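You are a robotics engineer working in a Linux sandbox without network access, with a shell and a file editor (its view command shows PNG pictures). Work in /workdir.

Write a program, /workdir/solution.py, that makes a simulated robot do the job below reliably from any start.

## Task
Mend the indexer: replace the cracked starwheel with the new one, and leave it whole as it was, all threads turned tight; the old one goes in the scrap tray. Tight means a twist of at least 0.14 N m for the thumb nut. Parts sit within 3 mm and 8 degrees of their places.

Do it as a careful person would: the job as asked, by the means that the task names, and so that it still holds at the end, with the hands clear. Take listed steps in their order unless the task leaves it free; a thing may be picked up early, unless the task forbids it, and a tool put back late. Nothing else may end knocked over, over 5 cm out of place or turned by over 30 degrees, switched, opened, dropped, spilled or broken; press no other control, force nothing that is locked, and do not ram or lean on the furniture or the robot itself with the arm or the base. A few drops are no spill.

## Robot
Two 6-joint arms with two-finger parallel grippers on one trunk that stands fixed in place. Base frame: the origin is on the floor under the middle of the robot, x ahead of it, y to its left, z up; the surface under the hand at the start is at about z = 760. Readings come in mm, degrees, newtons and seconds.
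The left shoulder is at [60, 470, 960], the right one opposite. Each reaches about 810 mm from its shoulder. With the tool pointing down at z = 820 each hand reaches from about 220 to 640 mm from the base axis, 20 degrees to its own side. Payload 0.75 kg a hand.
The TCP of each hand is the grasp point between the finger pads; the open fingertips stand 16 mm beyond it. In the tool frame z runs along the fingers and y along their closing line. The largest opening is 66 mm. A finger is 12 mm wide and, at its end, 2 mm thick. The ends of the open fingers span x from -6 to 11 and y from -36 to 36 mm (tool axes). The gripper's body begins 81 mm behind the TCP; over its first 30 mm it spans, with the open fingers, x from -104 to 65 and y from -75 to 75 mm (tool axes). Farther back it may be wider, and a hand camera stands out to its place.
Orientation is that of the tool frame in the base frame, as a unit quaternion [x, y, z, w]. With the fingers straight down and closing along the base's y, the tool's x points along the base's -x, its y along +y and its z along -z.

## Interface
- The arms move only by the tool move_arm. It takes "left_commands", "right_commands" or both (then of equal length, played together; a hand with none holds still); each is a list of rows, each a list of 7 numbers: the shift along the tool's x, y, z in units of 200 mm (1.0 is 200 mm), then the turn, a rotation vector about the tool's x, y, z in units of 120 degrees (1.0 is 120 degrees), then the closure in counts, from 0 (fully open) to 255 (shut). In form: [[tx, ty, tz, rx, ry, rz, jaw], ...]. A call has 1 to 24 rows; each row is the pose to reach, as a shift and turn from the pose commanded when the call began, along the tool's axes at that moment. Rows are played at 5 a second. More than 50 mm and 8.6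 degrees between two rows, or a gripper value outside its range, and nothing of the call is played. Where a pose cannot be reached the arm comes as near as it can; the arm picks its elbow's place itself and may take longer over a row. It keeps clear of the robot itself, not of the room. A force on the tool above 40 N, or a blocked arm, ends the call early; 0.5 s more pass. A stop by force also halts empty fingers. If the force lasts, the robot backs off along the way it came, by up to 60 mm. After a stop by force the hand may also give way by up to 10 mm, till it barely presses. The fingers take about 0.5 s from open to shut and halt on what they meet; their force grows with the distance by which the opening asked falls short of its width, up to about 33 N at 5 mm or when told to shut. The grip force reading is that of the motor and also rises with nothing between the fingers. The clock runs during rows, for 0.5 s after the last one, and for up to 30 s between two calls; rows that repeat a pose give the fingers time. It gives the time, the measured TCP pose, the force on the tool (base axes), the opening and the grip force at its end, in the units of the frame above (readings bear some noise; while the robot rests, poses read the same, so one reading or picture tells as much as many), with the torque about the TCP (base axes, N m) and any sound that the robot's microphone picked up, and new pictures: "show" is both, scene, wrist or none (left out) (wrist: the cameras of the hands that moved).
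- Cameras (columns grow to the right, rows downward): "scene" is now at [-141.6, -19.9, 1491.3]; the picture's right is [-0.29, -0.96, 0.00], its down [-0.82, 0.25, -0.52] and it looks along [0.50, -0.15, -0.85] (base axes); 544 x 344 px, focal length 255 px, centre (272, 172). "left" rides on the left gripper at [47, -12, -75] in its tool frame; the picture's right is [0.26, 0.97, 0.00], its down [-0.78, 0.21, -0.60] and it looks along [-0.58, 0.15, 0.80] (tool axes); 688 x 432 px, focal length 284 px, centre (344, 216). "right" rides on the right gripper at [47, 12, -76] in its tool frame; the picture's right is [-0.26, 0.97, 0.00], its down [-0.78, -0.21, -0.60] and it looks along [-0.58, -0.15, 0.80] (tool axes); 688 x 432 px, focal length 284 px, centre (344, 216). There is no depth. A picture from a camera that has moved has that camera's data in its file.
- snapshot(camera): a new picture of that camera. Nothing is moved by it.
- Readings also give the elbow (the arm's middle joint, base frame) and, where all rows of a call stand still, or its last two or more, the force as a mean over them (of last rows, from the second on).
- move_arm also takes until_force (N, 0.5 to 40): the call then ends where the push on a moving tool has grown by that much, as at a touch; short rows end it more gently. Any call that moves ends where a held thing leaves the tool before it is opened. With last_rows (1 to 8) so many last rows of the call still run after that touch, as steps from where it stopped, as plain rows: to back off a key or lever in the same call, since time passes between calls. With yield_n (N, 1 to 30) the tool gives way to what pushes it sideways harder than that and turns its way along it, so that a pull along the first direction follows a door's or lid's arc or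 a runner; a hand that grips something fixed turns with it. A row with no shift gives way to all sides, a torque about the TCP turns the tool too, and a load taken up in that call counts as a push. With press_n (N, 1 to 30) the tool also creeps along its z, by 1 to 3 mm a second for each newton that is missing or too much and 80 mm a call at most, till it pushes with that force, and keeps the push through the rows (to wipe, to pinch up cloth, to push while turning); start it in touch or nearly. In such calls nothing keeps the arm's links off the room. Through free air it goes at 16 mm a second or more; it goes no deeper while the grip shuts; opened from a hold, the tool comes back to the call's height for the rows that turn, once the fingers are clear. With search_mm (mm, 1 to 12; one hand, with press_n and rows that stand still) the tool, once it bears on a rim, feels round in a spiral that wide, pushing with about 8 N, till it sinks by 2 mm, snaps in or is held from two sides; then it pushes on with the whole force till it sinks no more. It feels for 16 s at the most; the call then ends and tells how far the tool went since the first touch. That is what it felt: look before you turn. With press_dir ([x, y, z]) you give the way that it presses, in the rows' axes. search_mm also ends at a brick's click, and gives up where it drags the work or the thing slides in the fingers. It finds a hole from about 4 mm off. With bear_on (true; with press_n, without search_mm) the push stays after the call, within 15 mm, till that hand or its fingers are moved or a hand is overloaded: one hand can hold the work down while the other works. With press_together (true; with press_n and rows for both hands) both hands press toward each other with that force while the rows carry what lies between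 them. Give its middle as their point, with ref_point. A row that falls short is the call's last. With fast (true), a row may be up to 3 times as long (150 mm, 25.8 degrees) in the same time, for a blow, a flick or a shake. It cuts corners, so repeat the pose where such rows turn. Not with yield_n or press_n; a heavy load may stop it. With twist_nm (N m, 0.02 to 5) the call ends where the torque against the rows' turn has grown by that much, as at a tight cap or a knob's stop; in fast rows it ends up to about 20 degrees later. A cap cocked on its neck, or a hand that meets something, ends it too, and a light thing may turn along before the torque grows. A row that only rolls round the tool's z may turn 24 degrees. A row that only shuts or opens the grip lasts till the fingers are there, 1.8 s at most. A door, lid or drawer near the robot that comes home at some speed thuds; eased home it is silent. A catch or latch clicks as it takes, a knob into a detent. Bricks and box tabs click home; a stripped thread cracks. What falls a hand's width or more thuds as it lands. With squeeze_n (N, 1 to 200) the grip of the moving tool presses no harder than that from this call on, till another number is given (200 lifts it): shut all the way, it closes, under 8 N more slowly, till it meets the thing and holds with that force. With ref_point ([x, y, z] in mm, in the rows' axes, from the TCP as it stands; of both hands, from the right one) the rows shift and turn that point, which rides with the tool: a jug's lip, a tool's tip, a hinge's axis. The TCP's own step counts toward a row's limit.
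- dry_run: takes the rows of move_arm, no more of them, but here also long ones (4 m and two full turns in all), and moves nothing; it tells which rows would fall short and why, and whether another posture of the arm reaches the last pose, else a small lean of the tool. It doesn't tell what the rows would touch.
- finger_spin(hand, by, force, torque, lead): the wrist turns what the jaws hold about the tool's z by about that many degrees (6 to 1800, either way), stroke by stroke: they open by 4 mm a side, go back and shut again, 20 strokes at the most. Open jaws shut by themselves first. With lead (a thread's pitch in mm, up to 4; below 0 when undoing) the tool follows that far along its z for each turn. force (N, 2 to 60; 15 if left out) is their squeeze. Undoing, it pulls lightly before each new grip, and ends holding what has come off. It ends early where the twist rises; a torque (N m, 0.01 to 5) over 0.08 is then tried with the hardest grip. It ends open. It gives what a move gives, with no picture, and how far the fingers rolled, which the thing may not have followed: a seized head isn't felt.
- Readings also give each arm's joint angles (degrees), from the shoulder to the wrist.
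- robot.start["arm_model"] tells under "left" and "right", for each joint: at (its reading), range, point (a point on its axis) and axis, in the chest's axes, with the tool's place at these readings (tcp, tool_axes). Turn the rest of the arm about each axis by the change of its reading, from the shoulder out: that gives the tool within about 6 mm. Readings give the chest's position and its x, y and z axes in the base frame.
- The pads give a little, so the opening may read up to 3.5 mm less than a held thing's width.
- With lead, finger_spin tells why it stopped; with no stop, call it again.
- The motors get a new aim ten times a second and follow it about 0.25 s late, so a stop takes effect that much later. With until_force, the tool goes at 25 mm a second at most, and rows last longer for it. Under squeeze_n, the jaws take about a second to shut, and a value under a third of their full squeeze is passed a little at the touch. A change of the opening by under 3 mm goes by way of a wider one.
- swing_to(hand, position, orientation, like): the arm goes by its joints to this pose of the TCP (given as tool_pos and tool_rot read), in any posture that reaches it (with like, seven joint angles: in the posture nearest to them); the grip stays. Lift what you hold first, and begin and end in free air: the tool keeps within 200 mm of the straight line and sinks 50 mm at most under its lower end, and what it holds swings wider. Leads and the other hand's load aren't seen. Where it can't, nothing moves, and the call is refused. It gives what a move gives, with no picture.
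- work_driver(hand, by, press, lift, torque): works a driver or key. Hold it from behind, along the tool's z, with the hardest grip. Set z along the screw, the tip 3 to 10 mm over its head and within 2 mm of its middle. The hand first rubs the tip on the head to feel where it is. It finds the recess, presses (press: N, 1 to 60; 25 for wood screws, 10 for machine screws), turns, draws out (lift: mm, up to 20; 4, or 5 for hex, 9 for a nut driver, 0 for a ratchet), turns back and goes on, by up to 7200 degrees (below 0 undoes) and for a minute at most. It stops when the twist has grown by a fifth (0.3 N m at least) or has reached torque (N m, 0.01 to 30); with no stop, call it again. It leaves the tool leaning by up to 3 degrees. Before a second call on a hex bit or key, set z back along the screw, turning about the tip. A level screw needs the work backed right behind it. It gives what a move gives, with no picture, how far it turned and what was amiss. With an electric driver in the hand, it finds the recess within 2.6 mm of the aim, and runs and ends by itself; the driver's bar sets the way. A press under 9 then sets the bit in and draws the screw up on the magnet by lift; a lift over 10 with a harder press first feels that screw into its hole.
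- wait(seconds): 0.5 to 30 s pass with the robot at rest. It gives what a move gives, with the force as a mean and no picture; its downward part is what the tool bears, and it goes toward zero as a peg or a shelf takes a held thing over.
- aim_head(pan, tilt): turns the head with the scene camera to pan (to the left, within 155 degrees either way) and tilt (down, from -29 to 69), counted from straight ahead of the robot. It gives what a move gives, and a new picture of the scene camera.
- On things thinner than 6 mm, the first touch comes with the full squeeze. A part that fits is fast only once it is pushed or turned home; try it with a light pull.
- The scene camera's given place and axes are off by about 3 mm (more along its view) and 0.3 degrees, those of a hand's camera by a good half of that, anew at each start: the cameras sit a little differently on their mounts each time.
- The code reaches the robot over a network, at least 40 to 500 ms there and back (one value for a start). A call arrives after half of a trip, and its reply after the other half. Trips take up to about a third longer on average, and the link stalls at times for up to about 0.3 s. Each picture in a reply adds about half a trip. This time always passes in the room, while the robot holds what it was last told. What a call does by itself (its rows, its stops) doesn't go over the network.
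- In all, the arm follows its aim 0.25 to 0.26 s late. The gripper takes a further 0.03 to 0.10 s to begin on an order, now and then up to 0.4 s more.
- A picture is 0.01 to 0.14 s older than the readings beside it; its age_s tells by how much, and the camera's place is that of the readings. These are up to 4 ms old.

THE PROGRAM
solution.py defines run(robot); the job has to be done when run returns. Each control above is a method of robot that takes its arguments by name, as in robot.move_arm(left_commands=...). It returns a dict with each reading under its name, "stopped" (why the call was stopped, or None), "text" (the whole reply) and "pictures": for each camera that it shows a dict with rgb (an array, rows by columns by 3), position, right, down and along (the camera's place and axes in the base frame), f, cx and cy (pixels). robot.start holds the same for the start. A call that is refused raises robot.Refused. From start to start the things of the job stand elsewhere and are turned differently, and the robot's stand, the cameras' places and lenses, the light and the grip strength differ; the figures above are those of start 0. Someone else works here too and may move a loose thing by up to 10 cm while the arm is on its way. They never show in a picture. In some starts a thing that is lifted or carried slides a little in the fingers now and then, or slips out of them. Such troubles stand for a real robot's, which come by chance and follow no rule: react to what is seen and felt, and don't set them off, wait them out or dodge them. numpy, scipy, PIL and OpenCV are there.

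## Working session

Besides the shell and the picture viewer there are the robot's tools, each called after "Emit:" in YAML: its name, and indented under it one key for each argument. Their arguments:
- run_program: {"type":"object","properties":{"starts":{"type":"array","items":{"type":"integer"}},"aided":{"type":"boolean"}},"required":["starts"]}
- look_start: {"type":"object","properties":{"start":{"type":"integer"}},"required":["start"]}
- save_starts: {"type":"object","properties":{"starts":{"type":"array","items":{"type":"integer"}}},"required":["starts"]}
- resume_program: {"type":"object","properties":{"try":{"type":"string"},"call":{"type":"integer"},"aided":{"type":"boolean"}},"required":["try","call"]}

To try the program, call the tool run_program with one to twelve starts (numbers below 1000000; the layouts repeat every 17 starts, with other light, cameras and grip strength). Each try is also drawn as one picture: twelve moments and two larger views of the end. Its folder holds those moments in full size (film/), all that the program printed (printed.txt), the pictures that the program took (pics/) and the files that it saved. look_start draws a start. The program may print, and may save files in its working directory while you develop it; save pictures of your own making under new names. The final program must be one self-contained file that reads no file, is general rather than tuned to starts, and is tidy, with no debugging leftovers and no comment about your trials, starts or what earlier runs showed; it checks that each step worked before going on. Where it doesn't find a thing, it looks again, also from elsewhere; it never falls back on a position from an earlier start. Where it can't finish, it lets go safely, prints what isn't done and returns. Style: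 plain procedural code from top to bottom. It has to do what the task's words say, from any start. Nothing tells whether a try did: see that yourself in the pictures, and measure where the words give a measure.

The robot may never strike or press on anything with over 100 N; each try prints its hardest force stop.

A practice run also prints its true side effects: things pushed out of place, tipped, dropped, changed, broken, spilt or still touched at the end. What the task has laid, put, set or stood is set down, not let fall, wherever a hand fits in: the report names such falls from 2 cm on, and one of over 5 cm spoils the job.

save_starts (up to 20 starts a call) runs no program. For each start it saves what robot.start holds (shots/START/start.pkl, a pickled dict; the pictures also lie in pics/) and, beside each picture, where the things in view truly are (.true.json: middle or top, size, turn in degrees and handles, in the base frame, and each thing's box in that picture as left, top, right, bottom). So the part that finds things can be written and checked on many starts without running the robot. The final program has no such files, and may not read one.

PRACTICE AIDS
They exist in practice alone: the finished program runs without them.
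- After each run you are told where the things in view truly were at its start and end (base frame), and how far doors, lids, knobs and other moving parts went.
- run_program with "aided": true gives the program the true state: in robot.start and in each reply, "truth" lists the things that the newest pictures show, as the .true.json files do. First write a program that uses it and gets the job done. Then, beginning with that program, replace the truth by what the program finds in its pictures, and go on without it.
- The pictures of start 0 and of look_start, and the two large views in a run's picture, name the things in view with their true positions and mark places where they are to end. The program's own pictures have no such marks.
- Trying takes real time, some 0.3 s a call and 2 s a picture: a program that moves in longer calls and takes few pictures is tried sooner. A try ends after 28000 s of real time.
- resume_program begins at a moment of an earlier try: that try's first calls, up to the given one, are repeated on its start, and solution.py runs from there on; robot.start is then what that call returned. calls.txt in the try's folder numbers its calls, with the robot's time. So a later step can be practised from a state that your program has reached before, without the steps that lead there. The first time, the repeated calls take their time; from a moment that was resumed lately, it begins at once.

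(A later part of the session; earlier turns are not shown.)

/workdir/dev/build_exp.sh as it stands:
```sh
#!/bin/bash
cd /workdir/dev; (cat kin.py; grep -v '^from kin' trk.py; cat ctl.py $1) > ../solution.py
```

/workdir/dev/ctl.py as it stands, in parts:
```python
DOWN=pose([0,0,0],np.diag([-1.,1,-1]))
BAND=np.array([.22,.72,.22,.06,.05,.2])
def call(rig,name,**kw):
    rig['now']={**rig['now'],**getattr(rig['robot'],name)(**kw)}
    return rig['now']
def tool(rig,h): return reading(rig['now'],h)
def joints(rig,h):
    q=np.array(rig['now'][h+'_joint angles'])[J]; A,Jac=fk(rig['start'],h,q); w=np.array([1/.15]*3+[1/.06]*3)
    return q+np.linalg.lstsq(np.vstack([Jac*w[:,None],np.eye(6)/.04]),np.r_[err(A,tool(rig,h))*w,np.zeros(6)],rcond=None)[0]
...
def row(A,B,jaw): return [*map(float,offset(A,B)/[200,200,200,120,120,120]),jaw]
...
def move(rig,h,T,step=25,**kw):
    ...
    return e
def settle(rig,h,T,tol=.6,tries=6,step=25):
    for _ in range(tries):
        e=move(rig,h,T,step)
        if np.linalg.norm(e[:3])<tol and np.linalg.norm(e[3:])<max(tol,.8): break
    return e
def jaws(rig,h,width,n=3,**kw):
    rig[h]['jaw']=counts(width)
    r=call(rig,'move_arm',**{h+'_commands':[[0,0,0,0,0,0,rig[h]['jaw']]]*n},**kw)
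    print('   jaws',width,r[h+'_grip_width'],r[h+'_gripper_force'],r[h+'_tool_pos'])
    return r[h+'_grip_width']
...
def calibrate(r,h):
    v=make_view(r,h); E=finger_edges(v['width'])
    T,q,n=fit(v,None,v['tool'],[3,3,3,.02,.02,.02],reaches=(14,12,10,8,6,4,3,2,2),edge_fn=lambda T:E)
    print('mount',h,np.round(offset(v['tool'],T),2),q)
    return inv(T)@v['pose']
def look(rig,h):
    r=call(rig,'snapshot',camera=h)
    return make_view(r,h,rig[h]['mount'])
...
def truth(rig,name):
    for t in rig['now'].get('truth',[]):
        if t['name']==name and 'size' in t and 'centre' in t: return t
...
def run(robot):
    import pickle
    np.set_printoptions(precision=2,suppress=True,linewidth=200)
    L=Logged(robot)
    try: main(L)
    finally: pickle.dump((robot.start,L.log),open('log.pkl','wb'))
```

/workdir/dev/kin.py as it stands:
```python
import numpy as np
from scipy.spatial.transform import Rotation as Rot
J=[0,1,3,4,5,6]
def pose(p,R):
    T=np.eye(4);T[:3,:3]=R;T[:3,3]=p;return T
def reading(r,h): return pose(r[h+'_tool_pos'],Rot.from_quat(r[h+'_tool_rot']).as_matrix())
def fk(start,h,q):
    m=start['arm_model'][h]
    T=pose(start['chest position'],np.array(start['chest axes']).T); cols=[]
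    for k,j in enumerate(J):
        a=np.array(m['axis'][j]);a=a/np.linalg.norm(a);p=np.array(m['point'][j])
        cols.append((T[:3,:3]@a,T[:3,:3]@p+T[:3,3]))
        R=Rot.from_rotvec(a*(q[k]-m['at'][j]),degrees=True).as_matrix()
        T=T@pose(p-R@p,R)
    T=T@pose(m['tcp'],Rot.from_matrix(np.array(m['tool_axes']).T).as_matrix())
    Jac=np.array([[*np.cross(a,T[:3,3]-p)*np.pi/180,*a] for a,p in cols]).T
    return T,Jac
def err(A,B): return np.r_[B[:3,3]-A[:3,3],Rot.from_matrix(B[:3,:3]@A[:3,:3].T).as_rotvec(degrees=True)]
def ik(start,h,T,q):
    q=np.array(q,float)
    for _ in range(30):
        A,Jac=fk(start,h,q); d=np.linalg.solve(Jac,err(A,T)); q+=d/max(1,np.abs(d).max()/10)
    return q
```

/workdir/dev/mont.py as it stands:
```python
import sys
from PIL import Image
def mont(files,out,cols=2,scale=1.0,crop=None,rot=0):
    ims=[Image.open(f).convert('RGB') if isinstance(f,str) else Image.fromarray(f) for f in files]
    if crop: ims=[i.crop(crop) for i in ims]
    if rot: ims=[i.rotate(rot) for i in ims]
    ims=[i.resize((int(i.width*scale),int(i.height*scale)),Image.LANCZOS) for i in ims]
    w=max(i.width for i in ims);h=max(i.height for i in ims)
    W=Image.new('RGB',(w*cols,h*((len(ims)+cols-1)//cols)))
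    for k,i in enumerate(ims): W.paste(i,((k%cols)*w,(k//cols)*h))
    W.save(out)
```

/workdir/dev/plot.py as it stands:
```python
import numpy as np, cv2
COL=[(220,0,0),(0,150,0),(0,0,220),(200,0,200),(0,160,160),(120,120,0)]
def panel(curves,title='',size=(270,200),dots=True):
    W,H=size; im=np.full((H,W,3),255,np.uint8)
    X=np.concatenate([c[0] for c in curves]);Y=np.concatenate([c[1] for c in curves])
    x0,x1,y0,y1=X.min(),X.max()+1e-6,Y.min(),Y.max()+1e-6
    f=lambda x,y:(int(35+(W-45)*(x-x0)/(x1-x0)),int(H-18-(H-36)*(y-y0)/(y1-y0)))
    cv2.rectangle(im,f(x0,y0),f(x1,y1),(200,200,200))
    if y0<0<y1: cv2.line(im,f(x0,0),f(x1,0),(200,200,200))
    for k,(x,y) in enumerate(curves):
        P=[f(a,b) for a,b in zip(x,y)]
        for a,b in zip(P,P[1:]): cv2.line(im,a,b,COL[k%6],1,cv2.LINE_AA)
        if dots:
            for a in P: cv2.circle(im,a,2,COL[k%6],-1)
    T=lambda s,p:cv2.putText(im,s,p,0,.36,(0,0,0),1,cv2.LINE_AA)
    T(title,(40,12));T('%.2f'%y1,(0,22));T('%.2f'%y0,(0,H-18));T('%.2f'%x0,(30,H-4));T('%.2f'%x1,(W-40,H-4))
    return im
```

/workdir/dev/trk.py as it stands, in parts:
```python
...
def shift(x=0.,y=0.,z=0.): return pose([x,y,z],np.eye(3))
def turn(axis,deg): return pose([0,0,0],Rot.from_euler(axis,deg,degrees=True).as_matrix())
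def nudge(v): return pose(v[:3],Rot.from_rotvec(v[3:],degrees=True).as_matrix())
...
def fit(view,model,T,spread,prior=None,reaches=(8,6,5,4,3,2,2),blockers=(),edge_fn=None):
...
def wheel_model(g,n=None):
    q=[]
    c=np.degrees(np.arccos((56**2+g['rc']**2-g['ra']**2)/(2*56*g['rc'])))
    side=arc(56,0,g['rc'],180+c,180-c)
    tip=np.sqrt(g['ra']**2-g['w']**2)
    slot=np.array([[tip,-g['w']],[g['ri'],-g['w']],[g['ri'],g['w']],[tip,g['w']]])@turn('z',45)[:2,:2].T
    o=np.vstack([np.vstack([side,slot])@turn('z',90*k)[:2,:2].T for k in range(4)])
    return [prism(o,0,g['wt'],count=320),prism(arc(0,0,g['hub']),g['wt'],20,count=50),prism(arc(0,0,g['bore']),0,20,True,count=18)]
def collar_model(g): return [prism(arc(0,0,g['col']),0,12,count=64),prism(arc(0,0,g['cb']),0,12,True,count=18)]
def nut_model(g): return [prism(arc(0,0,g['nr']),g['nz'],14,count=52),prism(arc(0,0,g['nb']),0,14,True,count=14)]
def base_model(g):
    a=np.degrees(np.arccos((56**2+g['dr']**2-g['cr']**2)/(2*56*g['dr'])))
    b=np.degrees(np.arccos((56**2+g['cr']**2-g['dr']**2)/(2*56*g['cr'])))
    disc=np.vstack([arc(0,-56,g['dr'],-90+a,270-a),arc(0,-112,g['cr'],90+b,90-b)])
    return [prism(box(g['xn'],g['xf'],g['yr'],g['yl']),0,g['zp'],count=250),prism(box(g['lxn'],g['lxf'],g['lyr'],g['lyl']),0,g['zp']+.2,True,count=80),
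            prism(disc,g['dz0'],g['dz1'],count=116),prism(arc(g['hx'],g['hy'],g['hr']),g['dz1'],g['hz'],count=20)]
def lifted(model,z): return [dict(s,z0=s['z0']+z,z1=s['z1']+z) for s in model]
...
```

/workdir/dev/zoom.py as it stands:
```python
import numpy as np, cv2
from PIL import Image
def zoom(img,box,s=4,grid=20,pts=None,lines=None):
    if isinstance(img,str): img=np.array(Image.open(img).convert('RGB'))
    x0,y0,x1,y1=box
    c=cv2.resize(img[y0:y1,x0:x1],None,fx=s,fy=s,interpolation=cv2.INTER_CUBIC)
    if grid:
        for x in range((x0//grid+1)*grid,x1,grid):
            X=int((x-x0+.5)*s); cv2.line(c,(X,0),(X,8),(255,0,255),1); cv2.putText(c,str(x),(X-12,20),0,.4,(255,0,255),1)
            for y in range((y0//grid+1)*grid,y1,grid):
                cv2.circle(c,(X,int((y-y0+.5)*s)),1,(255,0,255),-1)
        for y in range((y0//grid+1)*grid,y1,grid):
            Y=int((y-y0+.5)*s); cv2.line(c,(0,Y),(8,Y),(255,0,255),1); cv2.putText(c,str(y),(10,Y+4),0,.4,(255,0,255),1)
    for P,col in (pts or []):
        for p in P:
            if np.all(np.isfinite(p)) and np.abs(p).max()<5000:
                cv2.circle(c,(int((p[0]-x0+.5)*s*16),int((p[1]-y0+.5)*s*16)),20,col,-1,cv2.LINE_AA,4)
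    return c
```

View /workdir/pics/a.png

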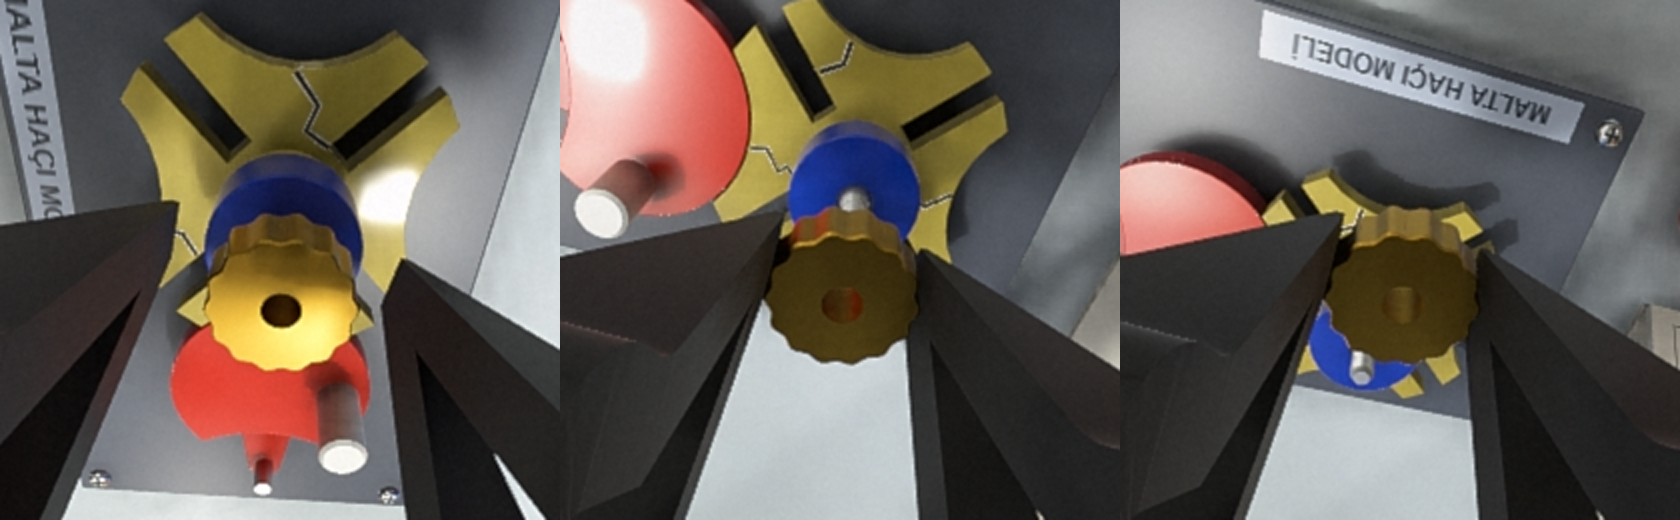

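```bash
cd /workdir/dev; cat > an4.py <<'EOF'
import pickle,sys
from trk import *
from kin import *
from plot import *
from mont import mont
np.set_printoptions(precision=2,suppress=True,linewidth=200,floatmode='fixed',sign=' ')
def fused(st,r,h):
    q0=np.array(r[h+'_joint angles'])[J]; A,Jac=fk(st,h,q0); w=np.array([1/.15]*3+[1/.05]*3)
    return q0+np.linalg.lstsq(np.vstack([Jac*w[:,None],np.eye(6)/.04]),np.r_[err(A,reading(r,h))*w,np.zeros(6)],rcond=None)[0]
st,L=pickle.load(open('/workdir/runs/007_start0/log.pkl','rb'))
h='left'; C=reading(st,h); out=[]
for n,kw,r in L:
    if n=='move_arm' and h+'_commands' in kw:
        C=C@nudge(np.array(kw[h+'_commands'][-1][:6])*[200,200,200,120,120,120])
        q=fused(st,r,h); c=ik(st,h,C,q)
        out.append((c,q,r[h+'_grip_width']>30,r['time']))
c,q,free,t=map(np.array,zip(*out))
sl=slice(5,110)
ims=[panel([(t[sl],c[sl,j]),(t[sl],q[sl,j]),(t[sl],c[sl,j]-q[sl,j]+q[sl,j].min()-1*(j>0))],f'j{j} c red q green, diff blue',(1600,230)) for j in (0,1,2,3,4)]
mont(ims,'/workdir/pics/a.png',1)
EOF
python3 an4.py
```

```text
(no output)
```

View /workdir/pics/a.png

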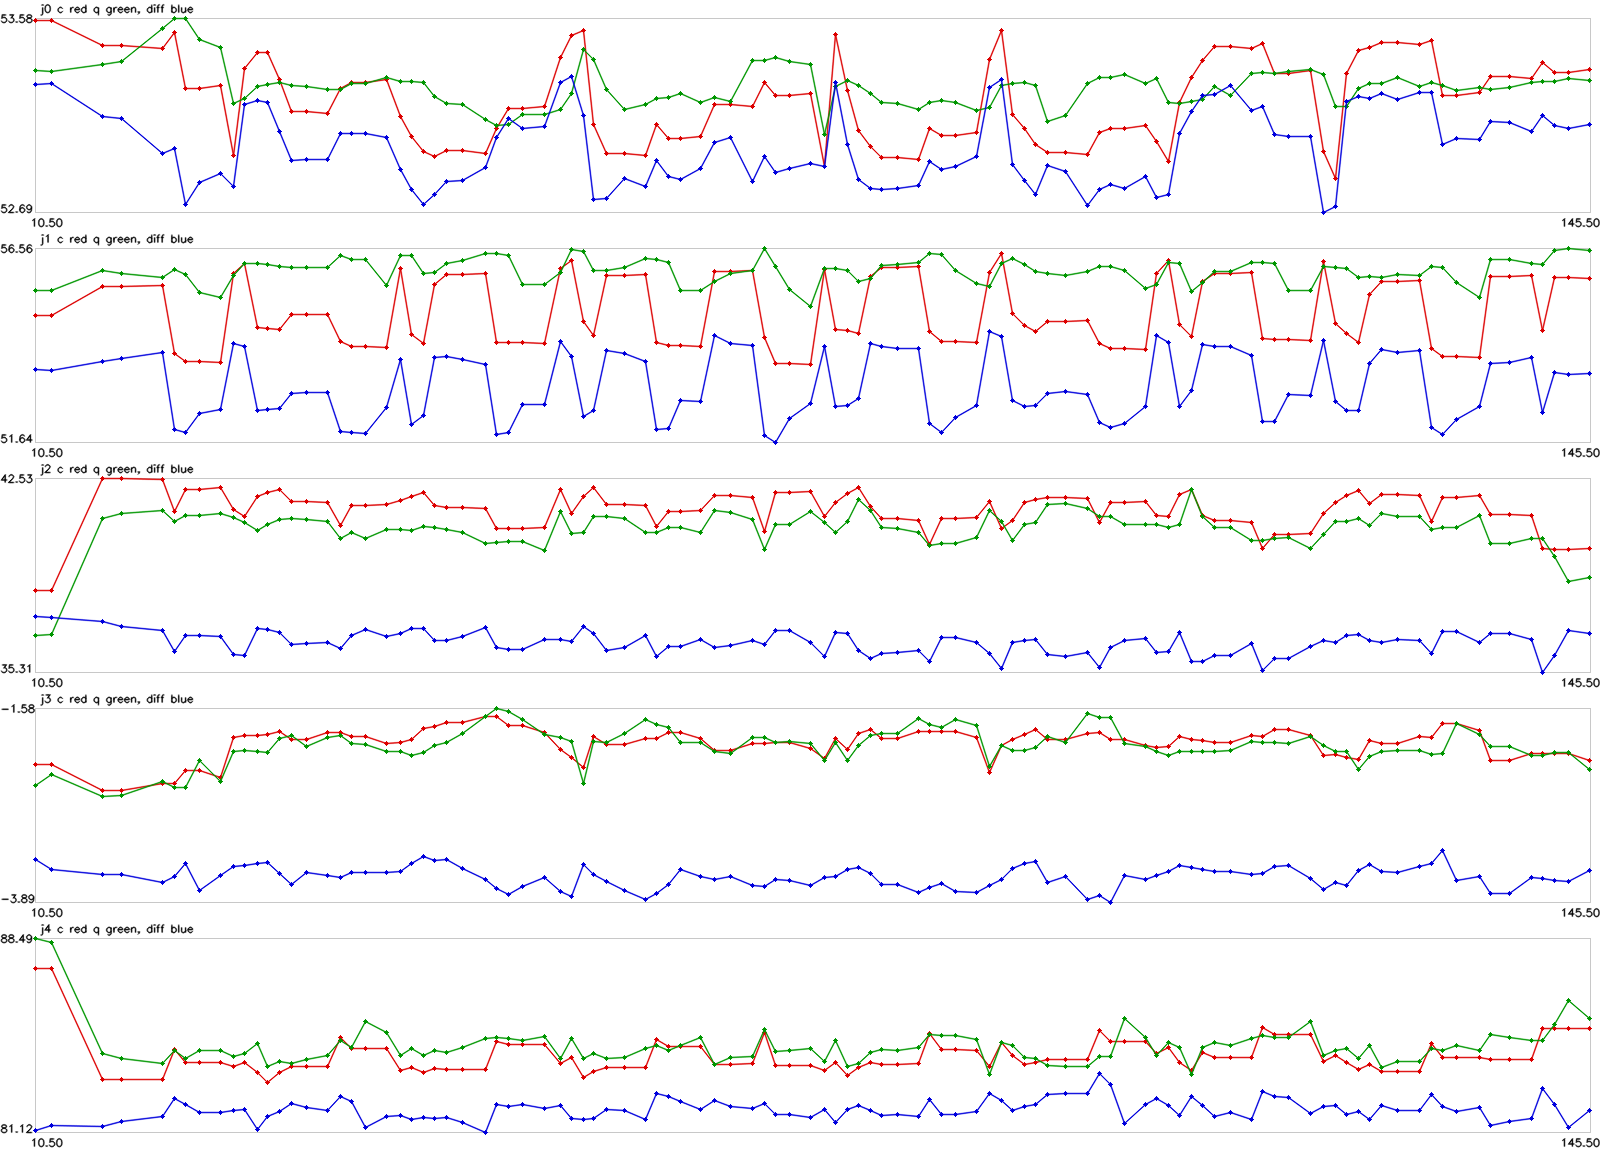

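```bash
cd /workdir/dev; python3 - <<'EOF'
import re
s=open('ctl.py').read()
s=s.replace("BAND=np.array([.22,.72,.22,.06,.05,.2])","BAND=np.array([.22,.78,.22,.06,.05,.2])")
s=s.replace('''def settle(rig,h,T,tol=.6,tries=6,step=25):
    for _ in range(tries):
        e=move(rig,h,T,step)
        if np.linalg.norm(e[:3])<tol and np.linalg.norm(e[3:])<max(tol,.8): break
    return e
''','''def trim(rig,h,T):
    arm=rig[h]; q=joints(rig,h); Jac=fk(rig['start'],h,q)[1]; s=arm['strain']
    w=np.array([1,1,.6,.8,.8,1.5])
    d=np.linalg.lstsq(np.vstack([Jac*w[:,None],np.diag([3,4,1.5,.8,.8,.5])]),np.r_[err(tool(rig,h),T)*w,np.zeros(6)],rcond=None)[0]
    t=s+(.8*BAND*np.sign(d)-s)*np.clip(np.abs(d)/.15,0,1)*(np.abs(.8*BAND)>s*np.sign(d))
    r=call(rig,'move_arm',**{h+'_commands':[row(fk(rig['start'],h,q+s)[0],fk(rig['start'],h,q+d+t)[0],arm['jaw'])]})
    arm['strain']=np.clip(q+d+t-joints(rig,h),-BAND,BAND)
    e=err(T,tool(rig,h))
    print('     trim',np.round(e,1),r[h+'_contact_force'])
    return e
def settle(rig,h,T,tol=.6,tries=8,step=25):
    e=move(rig,h,T,step)
    for _ in range(tries):
        if np.linalg.norm(e[:2])<tol and abs(e[2])<max(1,tol) and np.linalg.norm(e[3:])<max(tol,1): break
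        e=move(rig,h,T,step) if np.linalg.norm(e[:3])>3 else trim(rig,h,T)
    return e
''')
open('ctl.py','w').write(s)
EOF
cat > e3.py <<'EOF'
import pickle
def resumed(robot,run):
    st,L=pickle.load(open(f'/workdir/runs/{run}/log.pkl','rb'))
    if 'arm_model' not in st: st=pickle.load(open('/workdir/shots/%s/start.pkl'%run.split('start')[1],'rb'))
    rig=dict(robot=robot,start=st,now={**st,**robot.start})
    for h in('left','right'): rig[h]=dict(strain=np.zeros(6),jaw=0,mount=calibrate(st,h))
    return rig
def main(robot):
    rig=resumed(robot,'007_start0'); h='left'; rig[h]['jaw']=255
    call(rig,'wait',seconds=.5)
    T=shift(412.48,14.98,757.77)@nudge([0,0,0,2.15,-1.45,-3.1])
    B=base_model(G); W=wheel_model(G); C=collar_model(G); N=nut_model(G)
    def site(T,extra,held=()):
        v=look(rig,h); T,q,n=fit(v,B+extra,T,[4,4,4,1.5,1.5,1.5],blockers=held); print('site',round(q,2),n,T[:3,3]); return v,T
    def touch(U):
        settle(rig,h,U@shift(z=-6),1.5,step=15)
        e=move(rig,h,U@shift(z=3),step=2); print('touch',e)
    full=lifted(W,31)+lifted(C,51)
    settle(rig,h,T@shift(-110,30,110)@DOWN,3)
    v,T=site(T,full)
    touch(T@shift(-110,30,20)@DOWN)
    jaws(rig,h,44); look(rig,h); print(truth(rig,'thumb nut'))
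    move(rig,h,T@shift(-110,30,70)@DOWN); look(rig,h)
    move(rig,h,T@shift(-110,30,115)@DOWN)
    settle(rig,h,T@shift(-20,0,110)@DOWN,2); v,T=site(T,full)
    settle(rig,h,T@shift(0,0,51+18)@DOWN,step=8); v,T=site(T,full)
    jaws(rig,h,0)
    for z in (10,20,35):
        move(rig,h,T@shift(0,0,51+18+z)@DOWN,step=4); print(truth(rig,'thrust collar'))
    look(rig,h); print(truth(rig,'thrust collar'))
    move(rig,h,T@shift(-110,-30,105)@DOWN)
    v,T=site(T,lifted(W,31))
    touch(T@shift(-110,-30,18)@DOWN)
    jaws(rig,h,44); look(rig,h); print(truth(rig,'thrust collar'))
    move(rig,h,T@shift(-110,-30,70)@DOWN); look(rig,h)
    move(rig,h,T@shift(-110,-30,115)@DOWN)
    settle(rig,h,T@shift(-20,0,110)@DOWN,2); v,T=site(T,lifted(W,31))
    settle(rig,h,T@shift(0,0,31+26)@DOWN,step=8); v,T=site(T,lifted(W,31))
    jaws(rig,h,0)
    for z in (12,24,36,55):
        move(rig,h,T@shift(0,0,31+26+z)@DOWN,step=4); look(rig,h); print(truth(rig,'cracked starwheel'))
    move(rig,h,T@shift(-90,158,115)@DOWN); look(rig,h)
    touch(T@shift(-90,158,30)@DOWN); look(rig,h)
    jaws(rig,h,44); look(rig,h); print(truth(rig,'cracked starwheel'))
    move(rig,h,T@shift(-90,158,115)@DOWN); look(rig,h)
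    move(rig,h,T@shift(-30,0,130)@DOWN); look(rig,h)
    move(rig,h,T@shift(0,0,105)@DOWN); look(rig,h)
    move(rig,h,T@shift(-50,0,100)@turn('y',-30)@DOWN); look(rig,h)
    move(rig,h,T@shift(-30,0,100)@turn('y',-45)@DOWN); look(rig,h)
    move(rig,h,T@shift(-30,0,130)@DOWN); look(rig,h)
    move(rig,h,T@shift(-130,0,110)@DOWN); look(rig,h)
    move(rig,h,T@shift(-170,0,45)@turn('y',-30)@DOWN); look(rig,h)
    move(rig,h,T@shift(-130,0,110)@DOWN)
EOF
./build_exp.sh e3.py
```

```text
(no output)
```

Emit:
resume_program:
  try: "007_start0"
  call: 216
  aided: true

```text
start 0: the program ran to its end; ended at 348 s after 81 calls; force stops 0; side effects: none; picture: runs/008_start0/film.png
truly, at the start (base frame, mm): new starwheel middle [362.0, -214.0, 770.0], turned 16.0 degrees; thrust collar middle [410.0, 12.0, 817.0], turned -90.0 degrees; thumb nut middle [410.0, 12.0, 831.0], turned -90.0 degrees; cracked starwheel middle [410.0, 12.0, 801.0], turned -90.0 degrees; scrap tray top [320.0, 170.0, 764.0], turned -90.0 degrees; driver disc middle [412.0, -45.0, 794.0], turned to 0.0 degrees (shut 0.0, open 360.0); scrap tray middle [320.0, 170.0, 771.0], turned -90.0 degrees; indexer leaflet middle [501.0, 325.0, 893.0], turned -90.0 degrees
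truly, at the end (base frame, mm): new starwheel middle [362.0, -214.0, 770.0], turned 16.0 degrees; thrust collar middle [298.0, -10.0, 766.0], turned -90.0 degrees; thumb nut middle [305.0, 48.0, 767.0], turned 136.0 degrees; cracked starwheel middle [327.0, 178.0, 774.0], turned -89.0 degrees; scrap tray top [320.0, 170.0, 764.0], turned -90.0 degrees; driver disc middle [412.0, -45.0, 794.0], turned to 0.1 degrees (shut 0.0, open 360.0); scrap tray middle [320.0, 170.0, 771.0], turned -90.0 degrees; indexer leaflet middle [501.0, 325.0, 893.0], turned -90.0 degrees
truly, parts that move: driver disc turns from 0 (shut) to 360 (open) degrees: 0 at the start, 0 to 0.1 on the way, 0.1 at the end
5] err [-0.3  1.  -3.6  0.1  0.3 -0.1]  [9.7, -13.8, -3.0] 22.9
{'name': 'cracked starwheel', 'centre': [410.0, 12.0, 809.0], 'size': [69.0, 69.0, 20.0], 'yaw': -91.0, 'tilt': 1, 'foot_top_z': [798.0, 820.0]}
   move left 4 [410.2  10.7 839.5] err [-0.1  1.6 -2.4  0.2  0.3  0. ]  [0.7, -2.1, -4.9] 22.9
{'name': 'cracked starwheel', 'centre': [410.0, 12.0, 822.0], 'size': [69.0, 69.0, 20.0], 'yaw': -91.0, 'tilt': 1, 'foot_top_z': [811.0, 833.0]}
   move left 4 [409.9  10.2 851.5] err [ 0.9  2.6  1.   0.3 -0.2  0.1]  [0.4, 0.7, -2.7] 22.9
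{'name': 'cracked starwheel', 'centre': [411.0, 13.0, 837.0], 'size': [69.0, 69.0, 20.0], 'yaw': -91.0, 'tilt': 1, 'foot_top_z': [827.0, 848.0]}
   move left 5 [409.5   9.5 870.4] err [-0.4  0.2 -3.6  0.1  0.1  0. ]  [-6.0, 7.9, -1.7] 22.9
{'name': 'cracked starwheel', 'centre': [409.0, 10.0, 852.0], 'size': [69.0, 69.0, 20.0], 'yaw': -91.0, 'tilt': 1, 'foot_top_z': [841.0, 862.0]}
   move left 8 [328.4 172.1 877.9] err [ 1.7 -3.1  7.5 -1.3 -0.7  0.2]  [4.1, -6.6, -0.3] 22.9
   move left 6 [330.3 175.2 798.9] err [-1.4  1.5 -2.5  0.4  0.5 -0.1]  [-0.7, -0.9, 1.9] 22.9
   move left 1 [330.3 175.2 798.9] err [ 0.7  0.7  1.7  0.2 -0.4  0. ]  [2.4, -1.9, -2.7] 22.9
     trim [ 1.3 -1.2  1.6 -0.4 -0.6 -0. ] [2.3, -2.0, -0.1]
     trim [-0.5 -0.5  0.8 -0.3 -0.3  0.1] [1.9, -3.3, -0.5]
   move left 5 [330.5 175.5 790. ] err [-2.2  1.1  0.   0.2  0.3  0.1]  [-3.7, 2.8, 1.4] 22.9
touch [-2.19  1.07  0.05  0.24  0.29  0.13]
   jaws 44 43.7 0.1 [328.4, 176.5, 789.5]
{'name': 'cracked starwheel', 'centre': [327.0, 178.0, 774.0], 'size': [69.0, 69.0, 20.0], 'yaw': -89.0, 'tilt': 0, 'foot_top_z': [764.0, 784.0]}
   move left 4 [328.4 172.1 877.9] err [-0.1  1.3  0.9 -0.1 -0.2  0.1]  [0.3, 1.3, -4.1] 43.7
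   move left 7 [379.1  10.5 887.8] err [ 0.2  0.2 -3.8  0.5  0.3  0. ]  [-5.8, 9.1, -0.2] 43.7
   move left 2 [409.6   9.8 863.4] err [0.1 0.2 0.1 0.2 0.1 0.5]  [-8.3, 11.8, -0.2] 43.7
   move left 6 [359.8  12.8 857.3] err [-0.5 -3.1  3.8 -0.8 -0.5 -0.8]  [4.5, -9.0, -1.9] 43.7
   move left 3 [379.8  11.6 857.8] err [ 1.8  0.2 -1.1  0.3  0.   0.3]  [0.5, -1.6, 3.0] 43.7
   move left 8 [379.1  10.5 887.8] err [-1.1  4.1 -2.3  0.2  0.4  0.1]  [-7.6, 10.4, -1.6] 43.7
   move left 5 [279.8  16.9 865.6] err [-0.1 -3.7  2.  -0.5 -0.6 -0.6]  [4.9, -9.3, -1.5] 43.7
   move left 5 [241.4  21.7 799.8] err [2.4 0.4 1.9 0.2 0.4 0.1]  [0.7, -2.0, 2.8] 43.7
   move left 5 [279.8  16.9 865.6] err [-0.2  3.2 -3.4  0.2  0.3  0. ]  [-3.4, 5.9, 0.8] 43.7
```

```bash
cd /workdir; head -48 runs/008_start0/printed.txt | cut -c1-140; cd dev; python3 -c "
import pickle
from zoom import *
from mont import mont
s,L=pickle.load(open('/workdir/runs/008_start0/log.pkl','rb'))
P=[r['pictures']['left']['rgb'] for n,k,r in L if n=='snapshot']
print(len(P))
mont([P[i] for i in (0,2,5,7,11,14,17,19,22,23,24,26)],'/workdir/pics/a.png',3,0.8,rot=180)
"
```

```text
mount left [ 0.07 -0.88 -3.69 -0.   -0.    0.  ] 0.9903846153846154
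mount right [ 0.57  0.44  1.24 -0.   -0.    0.  ] 0.9903846153846154
   move left 4 [301.4  46.9 866.1] err [ 0.6 -0.6  6.7 -0.6 -0.6 -0.1]  [4.5, -8.8, -1.8] 23.4
   move left 1 [301.4  46.9 866.1] err [ 1.   0.8  0.1 -0.2 -0.2  0.2]  [-2.1, 1.0, 2.0] 23.4
site 0.44 359 [414.99  12.14 756.62]
   move left 6 [306.6  47.5 782.7] err [-0.2 -1.  -0.1  0.1 -0.2  0.6]  [-0.2, 0.0, 1.4] 23.1
   move left 5 [306.8  48.  773.7] err [ 0.3 -1.2  7.7 -0.   0.1 -0.1]  [-1.8, 1.9, 11.4] 23.1
touch [ 0.34 -1.17  7.67 -0.04  0.07 -0.07]
   jaws 44 43.9 0.1 [307.1, 47.4, 775.5]
{'name': 'thumb nut', 'centre': [305.0, 48.0, 767.0], 'size': [25.0, 25.0, 14.0], 'yaw': 136.0, 'tilt': 0, 'foot_top_z': [760.0, 774.0]}
   move left 3 [306.   45.5 826.7] err [-1.3  2.6 -2.9  0.4  0.3 -0.1]  [-0.7, -0.3, -4.2] 44.2
   move left 2 [305.3  43.4 871.6] err [-0.3  0.8  0.3  0.3 -0.2 -0.1]  [-0.2, 0.9, -4.1] 44.2
   move left 4 [393.4   8.3 866.3] err [ 0.9 -0.5 -1.6 -0.2 -0.   0.2]  [-8.1, 11.5, -0.4] 44.2
site 0.89 885 [414.27  14.9  759.29]
   move left 6 [412.5  12.5 828.2] err [-1.6 -0.8 -0.9  0.3  0.5 -0.2]  [-5.5, 5.4, 1.1] 44.2
     trim [ 0.  -1.2 -1.   0.2 -0.  -0.3] [-0.9, 1.1, -0.6]
     trim [-0.3  0.3 -0.9  0.4  0.2  0.1] [-0.1, -1.4, -1.0]
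site 0.8 668 [412.4   14.3  758.72]
   jaws 0 28.9 32.8 [412.6, 12.0, 827.1]
   move left 3 [410.4  11.3 837.6] err [ 1.5  0.8 -0.7  0.  -0.2  0.2]  [1.0, -1.6, -4.5] 28.9
{'name': 'thrust collar', 'centre': [410.0, 12.0, 827.0], 'size': [30.0, 30.0, 12.0], 'yaw': -90.0, 'tilt': 0, 'foot_top_z': [821.0, 833.0]}
   move left 3 [410.2  10.9 847.6] err [ 0.7  1.8  0.3  0.  -0.   0.3]  [1.5, -2.0, -5.1] 28.9
{'name': 'thrust collar', 'centre': [408.0, 13.0, 838.0], 'size': [30.0, 30.0, 12.0], 'yaw': -90.0, 'tilt': 0, 'foot_top_z': [832.0, 844.0]}
   move left 4 [409.8  10.3 862.6] err [-1.3 -1.5  6.8 -0.1  0.2 -0.1]  [-5.7, 8.4, -2.2] 28.9
{'name': 'thrust collar', 'centre': [406.0, 9.0, 860.0], 'size': [30.0, 30.0, 12.0], 'yaw': -91.0, 'tilt': 0, 'foot_top_z': [853.0, 866.0]}
{'name': 'thrust collar', 'centre': [406.0, 9.0, 860.0], 'size': [30.0, 30.0, 12.0], 'yaw': -91.0, 'tilt': 0, 'foot_top_z': [853.0, 866.0]}
   move left 5 [298.3 -13.5 859.9] err [-1.5  0.3 -3.1  0.  -0.2 -0.7]  [5.2, -10.8, -1.4] 28.9
site 0.25 638 [413.03  13.63 761.44]
   move left 5 [300.9 -10.2 782.3] err [ 3.  -0.5  1.5 -0.2  0.   0.7]  [-0.2, -1.0, 2.0] 28.9
   move left 1 [300.9 -10.2 782.3] err [-1.5 -0.3 -1.1  0.1  0.  -0.3]  [4.7, -8.6, -4.0] 28.9
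     trim [-0.6  0.7 -1.   0.3 -0.2 -0.5] [2.6, -4.8, -3.0]
   move left 5 [301.1  -9.9 773.3] err [-0.1 -0.9  2.8 -0.2 -0.3 -0.1]  [-0.9, -0.5, 6.7] 28.9
touch [-0.09 -0.88  2.82 -0.16 -0.31 -0.12]
   jaws 44 43.7 0.0 [301.0, -10.1, 775.1]
{'name': 'thrust collar', 'centre': [298.0, -10.0, 766.0], 'size': [30.0, 30.0, 12.0], 'yaw': -90.0, 'tilt': 0, 'foot_top_z': [760.0, 772.0]
   move left 3 [299.9 -11.7 828.2] err [-1.   3.4 -4.   0.5  0.2  0.2]  [-0.7, 0.7, -3.7] 43.7
   move left 2 [298.9 -13.1 873.2] err [-0.8  0.4 -0.6 -0.2 -0.1  0.1]  [-0.8, 1.2, -4.0] 43.7
   move left 4 [390.7  11.3 871. ] err [ 1.7  0.9  0.1 -0.2  0.3  0.2]  [-7.9, 11.7, -0.9] 43.7
site 0.9 854 [414.07  15.22 759.04]
   move left 8 [412.5  13.2 816. ] err [-0.3 -2.9 -0.3 -0.  -0.  -0.5]  [-4.9, 7.4, 0.1] 43.7
     trim [-1.5 -1.1  0.1  0.6  0.3 -0.2] [-7.0, 8.7, -0.6]
     trim [-1.4 -1.   0.4  0.6  0.3 -0.1] [-6.6, 8.5, 0.0]
     trim [ 1.3 -0.8  2.2  0.3  0.1  0.1] [-4.1, 4.8, 1.5]
     trim [ 1.3  0.7  0.4  0.8 -0.   0.2] [-6.1, 8.2, 0.3]
     trim [-0.2  0.4 -1.2  0.7  0.5  0.3] [-5.0, 6.9, 0.4]
     trim [ 1.3 -1.4 -0.9  0.2  0.1  0.1] [2.3, -4.2, -0.6]
     trim [ 1.1 -1.2 -1.1  0.2  0.1  0.1] [7.7, -10.2, -0.4]
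     trim [-1.7  2.  -0.8  1.1  1.  -0.1] [-2.4, 3.1, -2.1]
26Traceback (most recent call last):
  File "<string>", line 8, in <module>
    mont([P[i] for i in (0,2,5,7,11,14,17,19,22,23,24,26)],'/workdir/pics/a.png',3,0.8,rot=180)
          ~^^^
IndexError: list index out of range
```

View /workdir/pics/a.png

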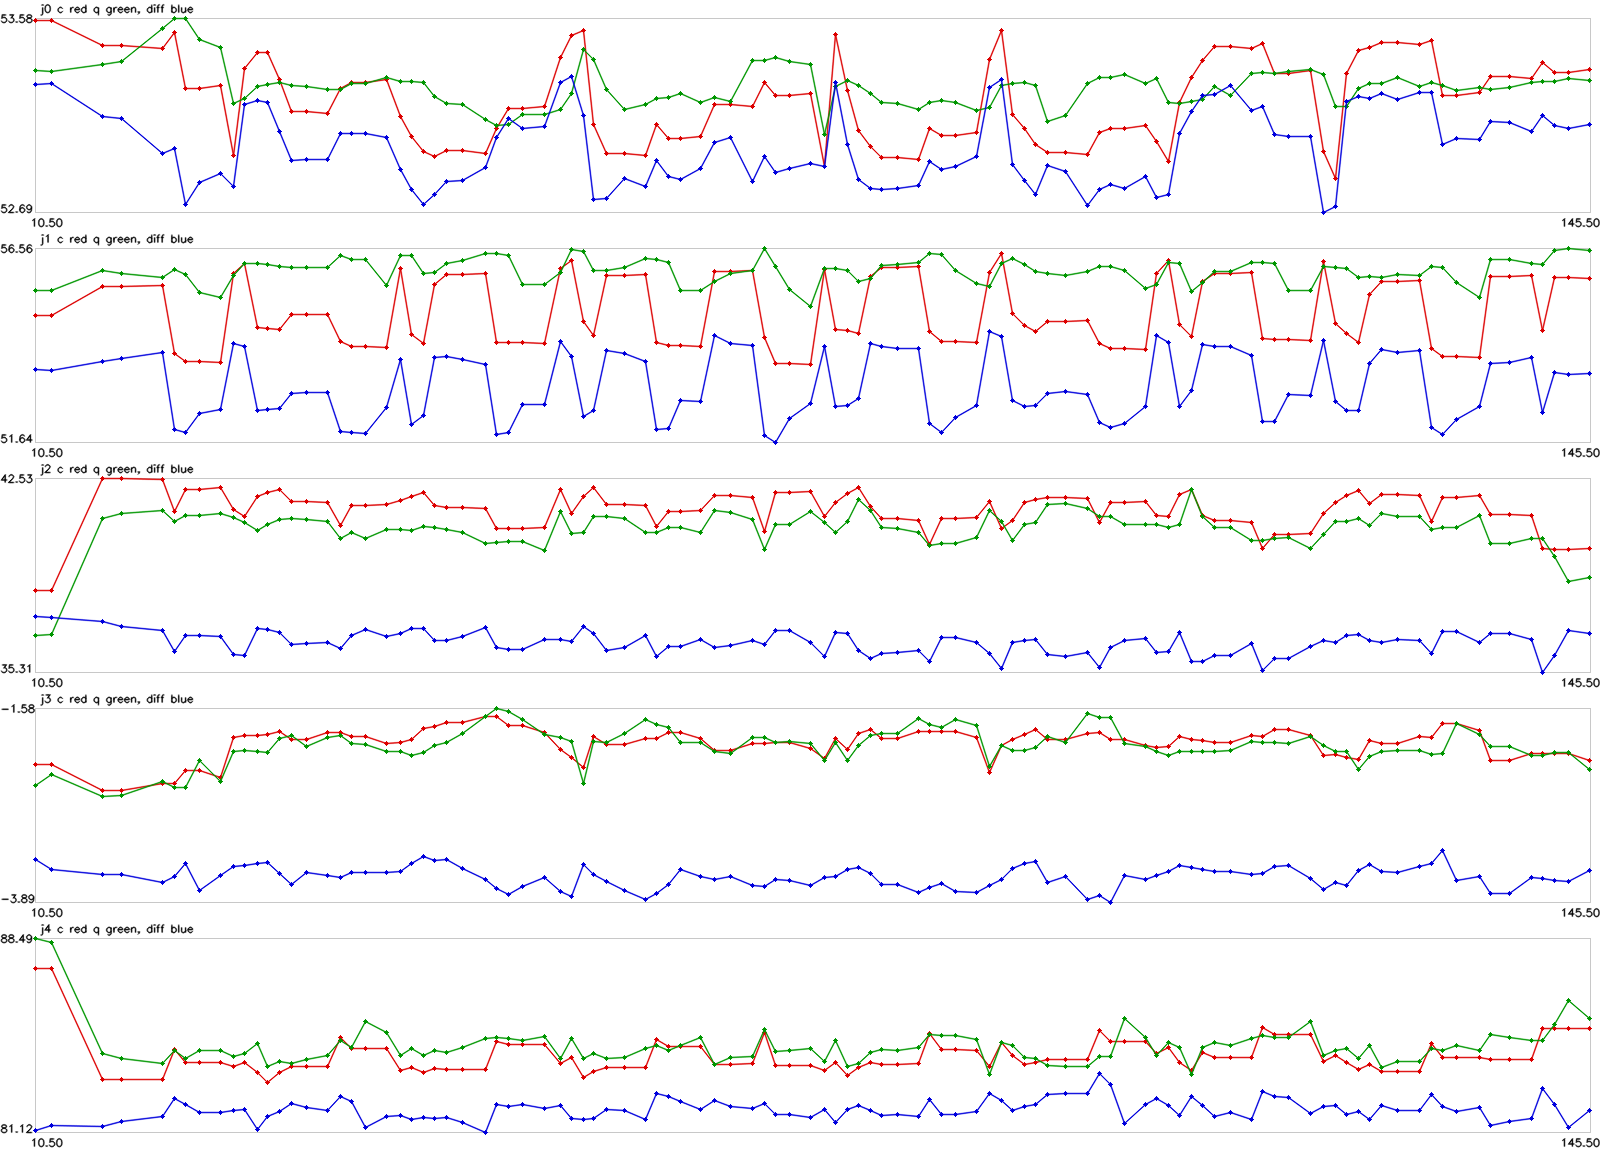

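```bash
cd /workdir/dev; python3 -c "
import pickle
from zoom import *
from mont import mont
s,L=pickle.load(open('/workdir/runs/008_start0/log.pkl','rb'))
P=[r['pictures']['left']['rgb'] for n,k,r in L if n=='snapshot']
mont([P[i] for i in (0,2,5,6,11,14,16,18,20,21,23,25)],'/workdir/pics/a.png',3,0.8,rot=180)
"
```

```text
(no output)
```

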